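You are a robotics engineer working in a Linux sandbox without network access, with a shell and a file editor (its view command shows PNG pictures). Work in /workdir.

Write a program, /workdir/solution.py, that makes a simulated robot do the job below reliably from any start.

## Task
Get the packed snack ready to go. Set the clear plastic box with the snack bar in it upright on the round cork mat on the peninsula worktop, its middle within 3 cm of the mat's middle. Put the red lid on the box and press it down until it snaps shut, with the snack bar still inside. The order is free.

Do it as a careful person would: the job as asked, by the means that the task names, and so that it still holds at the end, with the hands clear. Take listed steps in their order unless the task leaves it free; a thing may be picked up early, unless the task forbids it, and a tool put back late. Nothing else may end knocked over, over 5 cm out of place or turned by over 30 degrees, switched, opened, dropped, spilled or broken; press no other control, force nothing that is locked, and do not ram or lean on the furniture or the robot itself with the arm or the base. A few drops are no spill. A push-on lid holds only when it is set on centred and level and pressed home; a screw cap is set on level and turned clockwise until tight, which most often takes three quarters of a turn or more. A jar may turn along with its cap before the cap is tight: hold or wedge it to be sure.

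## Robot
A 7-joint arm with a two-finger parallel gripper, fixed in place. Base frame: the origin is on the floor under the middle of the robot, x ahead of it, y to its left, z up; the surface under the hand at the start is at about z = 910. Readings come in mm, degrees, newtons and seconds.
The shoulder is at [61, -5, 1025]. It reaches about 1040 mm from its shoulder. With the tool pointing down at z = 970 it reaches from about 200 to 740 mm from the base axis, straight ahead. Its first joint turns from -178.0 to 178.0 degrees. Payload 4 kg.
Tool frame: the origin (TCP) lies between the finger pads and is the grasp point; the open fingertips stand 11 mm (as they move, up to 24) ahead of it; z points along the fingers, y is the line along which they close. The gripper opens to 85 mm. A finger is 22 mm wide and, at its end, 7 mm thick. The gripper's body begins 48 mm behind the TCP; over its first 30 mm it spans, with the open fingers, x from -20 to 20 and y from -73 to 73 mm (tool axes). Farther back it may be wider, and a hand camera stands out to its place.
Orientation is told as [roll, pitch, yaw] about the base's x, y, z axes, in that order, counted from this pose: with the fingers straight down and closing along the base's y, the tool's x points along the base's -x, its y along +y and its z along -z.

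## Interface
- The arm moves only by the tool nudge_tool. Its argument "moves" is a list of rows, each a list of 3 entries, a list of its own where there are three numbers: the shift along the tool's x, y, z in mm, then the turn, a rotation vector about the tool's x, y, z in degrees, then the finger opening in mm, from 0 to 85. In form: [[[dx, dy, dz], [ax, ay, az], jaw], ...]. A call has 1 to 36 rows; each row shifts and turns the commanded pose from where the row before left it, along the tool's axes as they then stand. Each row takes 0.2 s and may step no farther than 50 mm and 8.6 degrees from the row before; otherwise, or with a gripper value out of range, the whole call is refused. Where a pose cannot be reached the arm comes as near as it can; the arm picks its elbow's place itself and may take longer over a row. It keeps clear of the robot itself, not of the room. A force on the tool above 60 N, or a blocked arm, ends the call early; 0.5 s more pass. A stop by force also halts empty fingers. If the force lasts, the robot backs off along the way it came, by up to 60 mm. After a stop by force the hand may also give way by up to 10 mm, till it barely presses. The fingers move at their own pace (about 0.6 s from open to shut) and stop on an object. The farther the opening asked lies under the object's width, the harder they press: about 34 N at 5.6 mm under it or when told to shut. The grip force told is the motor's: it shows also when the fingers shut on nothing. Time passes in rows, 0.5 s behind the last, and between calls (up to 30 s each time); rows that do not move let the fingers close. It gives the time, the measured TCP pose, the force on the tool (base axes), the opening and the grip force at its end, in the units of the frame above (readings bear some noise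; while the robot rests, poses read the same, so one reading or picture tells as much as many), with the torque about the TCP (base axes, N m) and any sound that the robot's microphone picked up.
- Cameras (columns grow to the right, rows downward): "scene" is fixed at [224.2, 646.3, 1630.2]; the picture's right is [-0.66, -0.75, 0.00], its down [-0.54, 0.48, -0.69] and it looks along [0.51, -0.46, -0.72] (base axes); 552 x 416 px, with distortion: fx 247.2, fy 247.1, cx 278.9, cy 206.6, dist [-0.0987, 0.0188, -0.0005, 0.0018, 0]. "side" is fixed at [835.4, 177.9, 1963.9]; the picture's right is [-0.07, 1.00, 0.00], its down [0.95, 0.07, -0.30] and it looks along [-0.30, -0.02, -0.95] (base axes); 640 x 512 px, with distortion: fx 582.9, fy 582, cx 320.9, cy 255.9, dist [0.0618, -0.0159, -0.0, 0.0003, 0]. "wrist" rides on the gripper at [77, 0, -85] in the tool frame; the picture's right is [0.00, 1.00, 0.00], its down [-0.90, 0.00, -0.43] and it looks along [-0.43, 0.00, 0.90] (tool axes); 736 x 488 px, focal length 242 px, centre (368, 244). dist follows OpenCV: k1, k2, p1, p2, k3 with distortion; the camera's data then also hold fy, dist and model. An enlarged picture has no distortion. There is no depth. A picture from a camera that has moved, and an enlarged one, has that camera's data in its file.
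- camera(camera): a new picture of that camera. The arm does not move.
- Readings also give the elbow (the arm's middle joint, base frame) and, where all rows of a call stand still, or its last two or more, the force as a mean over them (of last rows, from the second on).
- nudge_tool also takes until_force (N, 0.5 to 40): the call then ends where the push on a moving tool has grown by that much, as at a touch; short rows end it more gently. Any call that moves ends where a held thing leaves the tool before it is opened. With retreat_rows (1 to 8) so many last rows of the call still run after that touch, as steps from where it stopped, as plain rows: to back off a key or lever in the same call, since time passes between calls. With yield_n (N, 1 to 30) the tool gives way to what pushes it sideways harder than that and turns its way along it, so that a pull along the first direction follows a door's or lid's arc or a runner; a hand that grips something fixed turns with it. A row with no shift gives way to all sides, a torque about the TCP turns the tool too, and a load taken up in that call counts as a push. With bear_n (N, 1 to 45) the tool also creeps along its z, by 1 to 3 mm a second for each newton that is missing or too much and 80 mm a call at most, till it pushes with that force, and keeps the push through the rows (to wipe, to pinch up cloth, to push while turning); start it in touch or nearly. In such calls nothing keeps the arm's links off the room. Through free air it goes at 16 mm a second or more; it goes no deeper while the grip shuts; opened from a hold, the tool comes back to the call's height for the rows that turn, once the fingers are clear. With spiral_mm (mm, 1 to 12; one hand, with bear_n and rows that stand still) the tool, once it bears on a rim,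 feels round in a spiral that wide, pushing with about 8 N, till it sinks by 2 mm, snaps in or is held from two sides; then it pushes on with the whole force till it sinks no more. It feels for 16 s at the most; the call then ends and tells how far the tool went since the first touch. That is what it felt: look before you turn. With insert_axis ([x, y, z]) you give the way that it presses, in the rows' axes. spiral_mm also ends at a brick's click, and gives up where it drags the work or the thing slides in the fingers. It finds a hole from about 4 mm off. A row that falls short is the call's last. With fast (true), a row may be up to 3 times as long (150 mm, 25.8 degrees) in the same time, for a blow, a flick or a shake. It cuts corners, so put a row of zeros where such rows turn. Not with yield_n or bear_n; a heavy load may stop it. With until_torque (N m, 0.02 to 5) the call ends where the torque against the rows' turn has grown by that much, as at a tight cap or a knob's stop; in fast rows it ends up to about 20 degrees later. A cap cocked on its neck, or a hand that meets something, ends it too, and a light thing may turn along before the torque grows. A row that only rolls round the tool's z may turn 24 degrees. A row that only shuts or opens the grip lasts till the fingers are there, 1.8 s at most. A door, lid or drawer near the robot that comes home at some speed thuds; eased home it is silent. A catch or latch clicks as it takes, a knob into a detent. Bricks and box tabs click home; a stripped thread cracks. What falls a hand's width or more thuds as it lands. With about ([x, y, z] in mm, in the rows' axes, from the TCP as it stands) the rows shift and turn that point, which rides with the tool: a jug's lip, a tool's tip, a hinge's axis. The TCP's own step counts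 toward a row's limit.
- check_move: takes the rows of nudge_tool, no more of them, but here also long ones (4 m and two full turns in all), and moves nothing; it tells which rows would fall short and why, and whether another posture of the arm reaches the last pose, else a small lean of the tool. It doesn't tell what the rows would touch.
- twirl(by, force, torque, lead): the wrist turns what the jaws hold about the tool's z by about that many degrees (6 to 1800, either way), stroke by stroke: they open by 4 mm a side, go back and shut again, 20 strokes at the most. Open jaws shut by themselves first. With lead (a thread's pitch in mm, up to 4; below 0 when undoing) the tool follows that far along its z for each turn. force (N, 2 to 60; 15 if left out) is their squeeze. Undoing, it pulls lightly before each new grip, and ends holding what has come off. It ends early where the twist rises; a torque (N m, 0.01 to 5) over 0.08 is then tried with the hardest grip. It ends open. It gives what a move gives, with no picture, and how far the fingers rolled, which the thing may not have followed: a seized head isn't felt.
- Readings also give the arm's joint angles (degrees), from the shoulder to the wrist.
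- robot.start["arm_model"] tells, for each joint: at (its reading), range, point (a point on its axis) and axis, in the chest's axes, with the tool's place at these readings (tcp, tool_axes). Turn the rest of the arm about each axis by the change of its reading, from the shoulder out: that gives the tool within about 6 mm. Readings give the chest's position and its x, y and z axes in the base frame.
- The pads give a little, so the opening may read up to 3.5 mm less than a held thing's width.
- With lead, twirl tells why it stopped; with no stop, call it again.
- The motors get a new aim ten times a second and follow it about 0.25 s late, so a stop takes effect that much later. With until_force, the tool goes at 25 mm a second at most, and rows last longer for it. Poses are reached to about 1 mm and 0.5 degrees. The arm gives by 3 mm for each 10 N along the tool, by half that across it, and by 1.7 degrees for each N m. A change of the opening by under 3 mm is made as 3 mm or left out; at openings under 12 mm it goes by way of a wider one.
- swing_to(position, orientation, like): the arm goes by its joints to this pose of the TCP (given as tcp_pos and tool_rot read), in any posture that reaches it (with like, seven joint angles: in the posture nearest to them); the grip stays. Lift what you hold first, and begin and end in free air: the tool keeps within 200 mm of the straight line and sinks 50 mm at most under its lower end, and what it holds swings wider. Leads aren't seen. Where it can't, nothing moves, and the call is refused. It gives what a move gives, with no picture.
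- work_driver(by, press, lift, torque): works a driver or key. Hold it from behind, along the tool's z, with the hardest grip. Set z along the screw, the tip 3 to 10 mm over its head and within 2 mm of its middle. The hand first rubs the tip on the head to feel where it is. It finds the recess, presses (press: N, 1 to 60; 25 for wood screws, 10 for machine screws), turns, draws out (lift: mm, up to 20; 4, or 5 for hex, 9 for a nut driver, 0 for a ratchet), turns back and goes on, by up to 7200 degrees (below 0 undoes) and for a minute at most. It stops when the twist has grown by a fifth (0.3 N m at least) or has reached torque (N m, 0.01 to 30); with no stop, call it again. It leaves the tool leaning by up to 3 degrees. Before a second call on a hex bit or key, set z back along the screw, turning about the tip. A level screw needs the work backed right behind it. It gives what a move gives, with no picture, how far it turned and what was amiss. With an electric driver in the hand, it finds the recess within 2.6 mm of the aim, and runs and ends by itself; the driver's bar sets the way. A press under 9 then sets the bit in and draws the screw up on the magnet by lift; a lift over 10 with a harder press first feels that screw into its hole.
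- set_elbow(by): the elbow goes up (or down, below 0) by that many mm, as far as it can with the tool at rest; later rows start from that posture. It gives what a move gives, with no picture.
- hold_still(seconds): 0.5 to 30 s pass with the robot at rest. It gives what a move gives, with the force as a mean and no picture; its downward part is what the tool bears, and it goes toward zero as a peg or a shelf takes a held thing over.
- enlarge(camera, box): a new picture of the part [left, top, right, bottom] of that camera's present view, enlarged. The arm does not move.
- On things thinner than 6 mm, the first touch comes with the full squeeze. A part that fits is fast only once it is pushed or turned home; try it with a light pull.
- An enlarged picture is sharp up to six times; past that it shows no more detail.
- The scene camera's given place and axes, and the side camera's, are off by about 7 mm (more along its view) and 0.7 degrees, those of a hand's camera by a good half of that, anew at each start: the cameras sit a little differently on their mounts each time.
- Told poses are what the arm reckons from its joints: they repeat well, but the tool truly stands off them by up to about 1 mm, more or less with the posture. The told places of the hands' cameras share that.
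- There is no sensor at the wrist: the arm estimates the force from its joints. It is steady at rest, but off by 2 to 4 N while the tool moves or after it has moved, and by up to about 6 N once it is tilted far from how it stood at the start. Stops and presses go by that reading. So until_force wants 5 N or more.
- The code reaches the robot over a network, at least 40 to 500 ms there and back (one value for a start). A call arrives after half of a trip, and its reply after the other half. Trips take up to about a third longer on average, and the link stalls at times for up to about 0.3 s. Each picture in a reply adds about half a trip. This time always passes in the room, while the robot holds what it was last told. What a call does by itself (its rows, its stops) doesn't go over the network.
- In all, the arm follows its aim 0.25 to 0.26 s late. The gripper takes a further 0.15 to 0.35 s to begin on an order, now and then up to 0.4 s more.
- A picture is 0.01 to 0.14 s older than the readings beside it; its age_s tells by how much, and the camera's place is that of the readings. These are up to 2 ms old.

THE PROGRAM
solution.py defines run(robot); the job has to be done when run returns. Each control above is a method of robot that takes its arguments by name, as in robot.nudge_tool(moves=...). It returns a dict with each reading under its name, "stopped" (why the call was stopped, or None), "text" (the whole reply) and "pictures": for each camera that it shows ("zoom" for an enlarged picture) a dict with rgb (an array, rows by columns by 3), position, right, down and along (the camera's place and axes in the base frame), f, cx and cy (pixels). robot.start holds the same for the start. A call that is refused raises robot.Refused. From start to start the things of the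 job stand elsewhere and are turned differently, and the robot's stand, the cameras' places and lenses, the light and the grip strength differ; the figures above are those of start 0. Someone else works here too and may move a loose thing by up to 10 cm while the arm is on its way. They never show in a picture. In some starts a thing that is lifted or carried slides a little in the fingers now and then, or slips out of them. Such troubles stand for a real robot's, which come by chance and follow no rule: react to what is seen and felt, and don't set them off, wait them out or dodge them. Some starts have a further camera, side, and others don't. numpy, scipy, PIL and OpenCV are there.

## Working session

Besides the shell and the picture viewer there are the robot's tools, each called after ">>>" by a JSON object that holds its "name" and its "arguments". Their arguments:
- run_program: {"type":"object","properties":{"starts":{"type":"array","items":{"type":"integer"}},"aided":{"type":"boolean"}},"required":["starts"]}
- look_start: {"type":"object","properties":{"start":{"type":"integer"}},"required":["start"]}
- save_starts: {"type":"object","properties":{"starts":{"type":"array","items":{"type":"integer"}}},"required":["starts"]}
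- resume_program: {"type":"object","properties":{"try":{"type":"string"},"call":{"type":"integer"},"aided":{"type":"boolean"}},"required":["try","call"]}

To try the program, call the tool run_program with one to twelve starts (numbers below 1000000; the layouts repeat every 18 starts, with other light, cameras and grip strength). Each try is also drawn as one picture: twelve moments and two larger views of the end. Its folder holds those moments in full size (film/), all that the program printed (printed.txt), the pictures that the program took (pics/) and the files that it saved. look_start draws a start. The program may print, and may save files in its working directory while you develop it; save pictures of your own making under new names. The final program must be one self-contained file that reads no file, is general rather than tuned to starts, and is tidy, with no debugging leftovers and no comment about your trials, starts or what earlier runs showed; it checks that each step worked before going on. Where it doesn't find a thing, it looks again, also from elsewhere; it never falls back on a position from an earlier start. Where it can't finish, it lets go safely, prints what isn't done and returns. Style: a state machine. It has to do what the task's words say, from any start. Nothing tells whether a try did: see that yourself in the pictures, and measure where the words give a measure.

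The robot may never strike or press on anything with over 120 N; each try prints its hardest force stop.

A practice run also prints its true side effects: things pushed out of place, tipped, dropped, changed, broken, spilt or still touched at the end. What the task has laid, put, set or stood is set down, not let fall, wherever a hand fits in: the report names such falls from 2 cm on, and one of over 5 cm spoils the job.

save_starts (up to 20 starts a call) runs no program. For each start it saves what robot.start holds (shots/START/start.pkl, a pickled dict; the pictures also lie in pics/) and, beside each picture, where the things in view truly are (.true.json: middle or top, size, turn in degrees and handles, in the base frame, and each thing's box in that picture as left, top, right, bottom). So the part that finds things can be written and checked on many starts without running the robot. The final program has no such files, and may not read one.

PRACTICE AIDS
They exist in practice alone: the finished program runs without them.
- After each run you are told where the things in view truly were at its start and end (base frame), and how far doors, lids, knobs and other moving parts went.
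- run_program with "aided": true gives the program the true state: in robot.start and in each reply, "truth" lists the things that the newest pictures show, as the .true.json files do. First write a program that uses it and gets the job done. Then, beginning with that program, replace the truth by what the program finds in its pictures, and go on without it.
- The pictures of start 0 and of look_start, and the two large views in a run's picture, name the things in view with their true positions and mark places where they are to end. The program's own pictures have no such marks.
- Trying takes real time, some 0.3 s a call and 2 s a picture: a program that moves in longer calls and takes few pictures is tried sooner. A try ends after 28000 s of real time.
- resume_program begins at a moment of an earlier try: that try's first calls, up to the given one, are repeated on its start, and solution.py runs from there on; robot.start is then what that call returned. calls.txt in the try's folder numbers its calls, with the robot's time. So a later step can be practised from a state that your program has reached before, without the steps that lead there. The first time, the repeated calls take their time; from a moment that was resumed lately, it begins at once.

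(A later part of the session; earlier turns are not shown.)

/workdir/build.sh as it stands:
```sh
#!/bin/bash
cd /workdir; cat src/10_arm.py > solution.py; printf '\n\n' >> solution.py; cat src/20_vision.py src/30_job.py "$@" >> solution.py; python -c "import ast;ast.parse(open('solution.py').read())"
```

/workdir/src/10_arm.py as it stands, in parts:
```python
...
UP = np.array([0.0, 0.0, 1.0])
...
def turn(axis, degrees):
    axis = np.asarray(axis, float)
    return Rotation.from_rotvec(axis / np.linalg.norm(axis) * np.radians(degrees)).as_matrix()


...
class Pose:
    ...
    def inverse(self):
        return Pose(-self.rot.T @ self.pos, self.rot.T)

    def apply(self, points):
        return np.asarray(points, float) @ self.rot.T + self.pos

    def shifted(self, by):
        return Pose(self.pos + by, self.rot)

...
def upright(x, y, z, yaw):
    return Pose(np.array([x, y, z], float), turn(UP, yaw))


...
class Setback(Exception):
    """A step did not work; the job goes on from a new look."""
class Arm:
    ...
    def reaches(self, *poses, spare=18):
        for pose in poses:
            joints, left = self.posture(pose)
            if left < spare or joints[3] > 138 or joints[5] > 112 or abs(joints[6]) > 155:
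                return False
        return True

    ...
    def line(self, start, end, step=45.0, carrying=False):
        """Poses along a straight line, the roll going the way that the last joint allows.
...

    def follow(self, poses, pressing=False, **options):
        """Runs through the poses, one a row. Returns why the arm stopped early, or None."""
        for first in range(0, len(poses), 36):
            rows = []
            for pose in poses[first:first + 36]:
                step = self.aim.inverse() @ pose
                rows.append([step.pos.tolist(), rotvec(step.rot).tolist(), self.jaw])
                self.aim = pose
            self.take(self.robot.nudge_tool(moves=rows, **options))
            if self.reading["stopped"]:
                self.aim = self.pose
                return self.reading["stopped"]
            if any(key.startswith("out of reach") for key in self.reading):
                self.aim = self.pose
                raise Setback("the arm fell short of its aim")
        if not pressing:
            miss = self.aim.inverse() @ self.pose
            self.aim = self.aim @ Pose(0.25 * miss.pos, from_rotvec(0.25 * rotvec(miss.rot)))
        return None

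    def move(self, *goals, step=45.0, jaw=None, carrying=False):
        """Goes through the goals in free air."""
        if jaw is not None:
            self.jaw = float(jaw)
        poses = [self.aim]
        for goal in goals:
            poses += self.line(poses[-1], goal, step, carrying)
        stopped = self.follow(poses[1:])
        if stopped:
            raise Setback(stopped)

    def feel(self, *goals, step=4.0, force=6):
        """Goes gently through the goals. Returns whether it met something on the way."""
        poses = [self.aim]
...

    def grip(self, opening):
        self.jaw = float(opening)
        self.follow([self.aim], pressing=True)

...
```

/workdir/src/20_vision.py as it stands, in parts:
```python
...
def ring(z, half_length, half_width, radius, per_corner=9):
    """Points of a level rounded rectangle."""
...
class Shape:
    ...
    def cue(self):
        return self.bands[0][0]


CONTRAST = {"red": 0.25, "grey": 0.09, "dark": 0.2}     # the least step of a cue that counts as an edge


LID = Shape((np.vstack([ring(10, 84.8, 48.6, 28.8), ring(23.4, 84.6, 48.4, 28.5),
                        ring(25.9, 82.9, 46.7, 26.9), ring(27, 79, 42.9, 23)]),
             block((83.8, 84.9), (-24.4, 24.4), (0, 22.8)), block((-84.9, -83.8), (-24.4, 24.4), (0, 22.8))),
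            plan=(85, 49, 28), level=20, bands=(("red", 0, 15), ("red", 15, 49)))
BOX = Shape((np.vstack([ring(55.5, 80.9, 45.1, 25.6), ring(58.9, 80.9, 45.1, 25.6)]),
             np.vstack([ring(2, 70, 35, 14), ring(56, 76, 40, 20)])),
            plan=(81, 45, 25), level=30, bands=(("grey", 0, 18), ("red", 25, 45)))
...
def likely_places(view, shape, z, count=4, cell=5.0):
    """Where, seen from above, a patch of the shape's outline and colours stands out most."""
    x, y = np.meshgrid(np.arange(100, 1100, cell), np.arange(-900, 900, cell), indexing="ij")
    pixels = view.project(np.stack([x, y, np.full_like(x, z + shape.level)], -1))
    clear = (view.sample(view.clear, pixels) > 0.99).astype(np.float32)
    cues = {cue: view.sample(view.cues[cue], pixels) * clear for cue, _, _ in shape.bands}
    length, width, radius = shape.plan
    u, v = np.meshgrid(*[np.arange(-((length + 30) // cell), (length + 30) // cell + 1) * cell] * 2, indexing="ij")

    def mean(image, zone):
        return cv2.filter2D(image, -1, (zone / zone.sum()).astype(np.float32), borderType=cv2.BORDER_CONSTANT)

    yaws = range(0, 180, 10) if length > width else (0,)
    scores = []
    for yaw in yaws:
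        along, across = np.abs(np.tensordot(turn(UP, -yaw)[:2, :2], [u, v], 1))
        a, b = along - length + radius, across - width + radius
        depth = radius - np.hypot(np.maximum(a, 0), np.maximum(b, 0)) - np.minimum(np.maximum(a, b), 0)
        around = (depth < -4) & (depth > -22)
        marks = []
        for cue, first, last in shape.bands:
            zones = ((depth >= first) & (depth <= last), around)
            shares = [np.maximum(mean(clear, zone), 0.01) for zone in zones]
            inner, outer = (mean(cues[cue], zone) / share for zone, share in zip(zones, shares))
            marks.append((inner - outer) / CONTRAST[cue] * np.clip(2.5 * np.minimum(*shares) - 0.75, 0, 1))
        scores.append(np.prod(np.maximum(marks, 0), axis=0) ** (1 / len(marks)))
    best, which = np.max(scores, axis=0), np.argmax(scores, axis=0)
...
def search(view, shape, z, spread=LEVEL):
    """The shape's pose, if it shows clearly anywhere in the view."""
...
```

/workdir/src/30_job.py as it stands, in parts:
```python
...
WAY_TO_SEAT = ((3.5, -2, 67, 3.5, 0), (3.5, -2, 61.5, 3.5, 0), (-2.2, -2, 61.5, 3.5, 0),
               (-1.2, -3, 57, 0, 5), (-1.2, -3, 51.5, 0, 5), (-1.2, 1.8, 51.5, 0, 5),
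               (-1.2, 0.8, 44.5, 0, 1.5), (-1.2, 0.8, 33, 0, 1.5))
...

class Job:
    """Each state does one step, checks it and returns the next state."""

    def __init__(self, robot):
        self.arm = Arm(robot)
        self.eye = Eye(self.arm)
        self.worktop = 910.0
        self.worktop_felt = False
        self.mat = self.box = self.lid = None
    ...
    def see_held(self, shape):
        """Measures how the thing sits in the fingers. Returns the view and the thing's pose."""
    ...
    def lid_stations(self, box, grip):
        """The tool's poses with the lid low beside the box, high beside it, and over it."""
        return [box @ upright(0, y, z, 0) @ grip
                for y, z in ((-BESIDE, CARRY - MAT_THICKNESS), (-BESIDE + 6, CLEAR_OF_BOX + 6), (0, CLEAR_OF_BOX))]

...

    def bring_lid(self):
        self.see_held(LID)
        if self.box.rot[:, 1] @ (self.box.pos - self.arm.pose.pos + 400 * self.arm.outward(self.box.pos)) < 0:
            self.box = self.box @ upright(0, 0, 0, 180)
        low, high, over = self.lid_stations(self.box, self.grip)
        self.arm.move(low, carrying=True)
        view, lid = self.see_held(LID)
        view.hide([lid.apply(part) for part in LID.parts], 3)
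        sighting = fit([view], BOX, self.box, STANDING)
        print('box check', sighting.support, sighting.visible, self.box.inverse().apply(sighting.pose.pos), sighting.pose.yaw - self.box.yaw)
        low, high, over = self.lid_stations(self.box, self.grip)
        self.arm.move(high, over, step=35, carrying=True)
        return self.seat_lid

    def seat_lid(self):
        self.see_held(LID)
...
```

```bash
cd /workdir && grep -h -E "PROBE|calibrate|Setback|Trace" runs/014_start2/printed.txt | cut -c1-230
```

```text
      fit box[3] calibrate sup 1.00 vis 0.94 -> [581.9  -0.2 946.5] yaw -89.8 tilt 0.0
PROBE (0, 0, 0) True seen [-1.   1.3 43.5] [ 1.7  0.7 -0.1] ([582.0, 0.0, 946.0], 90.0, 0) ([583.0, 1.0, 947.0], 90.0, 1) ([583.0, 1.0, 978.0], 90.0, 2) []
PROBE (0, 0, 0) True seen [-0.8  1.4 42.9] [ 1.1  0.2 -0. ] ([583.0, 1.0, 946.0], 90.0, 0) ([584.0, 2.0, 947.0], 90.0, 0) ([584.0, 2.0, 978.0], 90.0, 1) []
PROBE (0, -2, 0) True seen [-1.4 -1.  43.4] [ 1.5  0.3 -0.2] ([584.0, 2.0, 946.0], 90.0, 0) ([583.0, 3.0, 947.0], 90.0, 0) ([583.0, 3.0, 978.0], 90.0, 2) []
PROBE (0, 2, 0) True seen [-1.3  0.7 52.8] [6.1 0.5 0.1] ([583.0, 3.0, 946.0], 89.0, 0) ([585.0, 5.0, 946.0], 89.0, 0) ([582.0, 4.0, 987.0], 89.0, 6) []
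PROBE (2, 0, 0) True seen [ 1.2  1.6 43.5] [ 1.7 -0.6  0.1] ([585.0, 5.0, 946.0], 89.0, 0) ([587.0, 4.0, 947.0], 89.0, 0) ([586.0, 4.0, 978.0], 89.0, 2) []
PROBE (-2, 0, 0) True seen [-2.9  1.5 44.1] [ 1.8  0.4 -0.2] ([586.0, 4.0, 946.0], 89.0, 0) ([587.0, 7.0, 946.0], 89.0, 0) ([587.0, 7.0, 979.0], 89.0, 2) []
PROBE (0, 0, 1.5) True seen [-1.3  0.5 43.5] [1.4 0.1 1.3] ([587.0, 7.0, 946.0], 89.0, 0) ([587.0, 8.0, 946.0], 90.0, 0) ([587.0, 8.0, 978.0], 90.0, 1) []
PROBE (0, 0, -1.5) True seen [-1.3  1.5 43.4] [ 1.9  0.3 -1.6] ([587.0, 8.0, 946.0], 90.0, 0) ([588.0, 9.0, 947.0], 88.0, 1) ([588.0, 9.0, 978.0], 88.0, 2) []
PROBE (1.5, 1.5, 0) True seen [ 0.1  2.1 43.3] [1.7 0.2 0.2] ([588.0, 9.0, 946.0], 88.0, 0) ([590.0, 9.0, 947.0], 88.0, 1) ([590.0, 9.0, 978.0], 88.0, 2) []
PROBE (-1.5, 1.5, 0) True seen [-2.2  2.8 43.4] [ 1.3 -0.2  0.2] ([590.0, 9.0, 946.0], 88.0, 0) ([593.0, 11.0, 946.0], 88.0, 0) ([593.0, 11.0, 978.0], 88.0, 1) []
PROBE (1.5, -1.5, 0) True seen [ 0.6 -0.2 43.6] [ 1.5  0.2 -0.1] ([593.0, 11.0, 946.0], 88.0, 0) ([592.0, 11.0, 946.0], 88.0, 0) ([592.0, 11.0, 978.0], 88.0, 2) []
PROBE (-1.5, -1.5, 0) True seen [-3.4 -0.2 43.7] [1.7 0.5 0.2] ([592.0, 11.0, 946.0], 88.0, 0) ([592.0, 14.0, 946.0], 88.0, 0) ([592.0, 14.0, 979.0], 88.0, 2) []
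PROBE (0, 3, 0) True seen [-1.6  6.  55.2] [5.5 0.2 0.1] ([592.0, 14.0, 946.0], 88.0, 0) ([592.0, 16.0, 946.0], 88.0, 0) ([596.0, 15.0, 990.0], 88.0, 6) []
PROBE (0, -3, 0) True seen [-2.   0.3 46.6] [5.5 1.5 0.5] ([592.0, 16.0, 946.0], 88.0, 0) ([592.0, 18.0, 946.0], 88.0, 0) ([591.0, 18.0, 981.0], 88.0, 6) []
PROBE (3, 0, 0) True seen [ 2.5  0.6 43. ] [ 0.7 -0.  -0. ] ([592.0, 18.0, 946.0], 88.0, 0) ([592.0, 16.0, 946.0], 88.0, 0) ([592.0, 16.0, 978.0], 88.0, 1) []
PROBE (-3, 0, 0) True seen [-4.7  0.7 44.3] [1.8 0.  0. ] ([592.0, 16.0, 946.0], 88.0, 0) ([592.0, 21.0, 947.0], 88.0, 0) ([592.0, 21.0, 979.0], 88.0, 2) []
```

```bash
cd /workdir && python - <<'EOF'
s=open('src/20_vision.py').read()
s=s.replace('''        return self.bands[0][0]
''','''        return self.bands[0][0]

    def depth(self, points):
        """How far within the outline from above points of the thing's frame lie; below 0 outside it."""
        length, width, radius = self.plan
        a, b = np.abs(points[..., 0]) - length + radius, np.abs(points[..., 1]) - width + radius
        return radius - np.hypot(np.maximum(a, 0), np.maximum(b, 0)) - np.minimum(np.maximum(a, b), 0)
''')
s=s.replace('''    length, width, radius = shape.plan
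    u, v = np.meshgrid(*[np.arange(-((length + 30) // cell), (length + 30) // cell + 1) * cell] * 2, indexing="ij")
''','''    length, width, _ = shape.plan
    span = np.arange(-((length + 30) // cell), (length + 30) // cell + 1) * cell
    patch = np.stack(np.meshgrid(span, span, indexing="ij"), -1)
''')
s=s.replace('''        along, across = np.abs(np.tensordot(turn(UP, -yaw)[:2, :2], [u, v], 1))
        a, b = along - length + radius, across - width + radius
        depth = radius - np.hypot(np.maximum(a, 0), np.maximum(b, 0)) - np.minimum(np.maximum(a, b), 0)
''','''        depth = shape.depth(patch @ turn(UP, yaw)[:2, :2])
''')
open('src/20_vision.py','w').write(s)

s=open('src/10_arm.py').read()
a=s.index('    def move('); b=s.index('    def grip(')
s=s[:a]+'''    def move(self, *goals, step=45.0, jaw=None, carrying=False):
        """Goes through the goals in free air."""
        if jaw is not None:
            self.jaw = float(jaw)
        stopped = self.follow(self.path(goals, step, carrying))
        if stopped:
            raise Setback(stopped)

    def feel(self, *goals, step=4.0, force=6):
        """Goes gently through the goals. Returns whether it met something on the way."""
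        return bool(self.follow(self.path(goals, step), until_force=force))

'''+s[b:]
s=s.replace('''    def follow(''','''    def path(self, goals, step=45.0, carrying=False):
        poses = [self.aim]
        for goal in goals:
            poses += self.line(poses[-1], goal, step, carrying)
        return poses[1:]

    def follow(''')
open('src/10_arm.py','w').write(s)

s=open('src/30_job.py').read()
s=s.replace("(-1.2, -3, 57, 0, 5), (-1.2, -3, 51.5, 0, 5)","(-1.2, -4, 57, 0, 5), (-1.2, -4, 51.5, 0, 5)")
s=s.replace('''class Job:''','''def gap(box, lid):
    """The clearance between the box and the lid, seen from above."""
    return -BOX.depth((box.inverse() @ lid).apply(ring(15, *LID.plan))).max()


class Job:''',1)
a=s.index('    def bring_lid'); b=s.index('        view, lid = self.see_held(LID)')
s=s[:a]+'''    def bring_lid(self):
        _, lid = self.see_held(LID)
        ways = []
        for box in (self.box, self.box @ upright(0, 0, 0, 180)):
            low, high, over = self.lid_stations(box, self.grip)
            along = np.clip(box.inverse().apply(lid.pos)[0], -190, 190)
            for goals in ([low], [low.shifted(along * box.rot[:, 0]), low]):
                path = self.arm.path(goals, carrying=True)
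                if self.arm.reaches(*path, high, over) and min(gap(box, p @ self.grip.inverse()) for p in path) > 12:
                    ways.append((len(path), box, goals))
        if not ways:
            raise Setback("there is no way for the lid to the box")
        _, self.box, goals = min(ways, key=lambda way: way[0])
        self.arm.move(*goals, carrying=True)
'''+s[b:]
open('src/30_job.py','w').write(s)
EOF
./build.sh hook.py
cat > rs.py <<'EOF'
import sys,glob,re
pat=sys.argv[1]
for d in sorted(glob.glob(f'runs/{pat}_start*'),key=lambda x:int(x.split('start')[1])):
    L=open(d+'/printed.txt').read().splitlines()
    print('#####',d,L[-1][:100])
    for l in L:
        if l.startswith('   #') or l.startswith('==') or l.startswith('press '):
            if 'left the tool' in l or 'thud' in l or 'out of' in l: print(l[:200])
            continue
        if l.startswith('      fit'):
            m=re.search(r'sup ([\d.]+)',l)
            if float(m.group(1))<0.85: print(l[:200])
            continue
        if 'in hand change' in l:
            x=[abs(float(a)) for a in re.findall(r'-?\d+\.\d*',l)]
            if max(x)>3.5: print(l)
            continue
        if len(sys.argv)>2 and l.split()[0] in ('felt','lid','box','seat','mount','done'): continue
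        print(l[:200])
EOF
```

```text
(no output)
```

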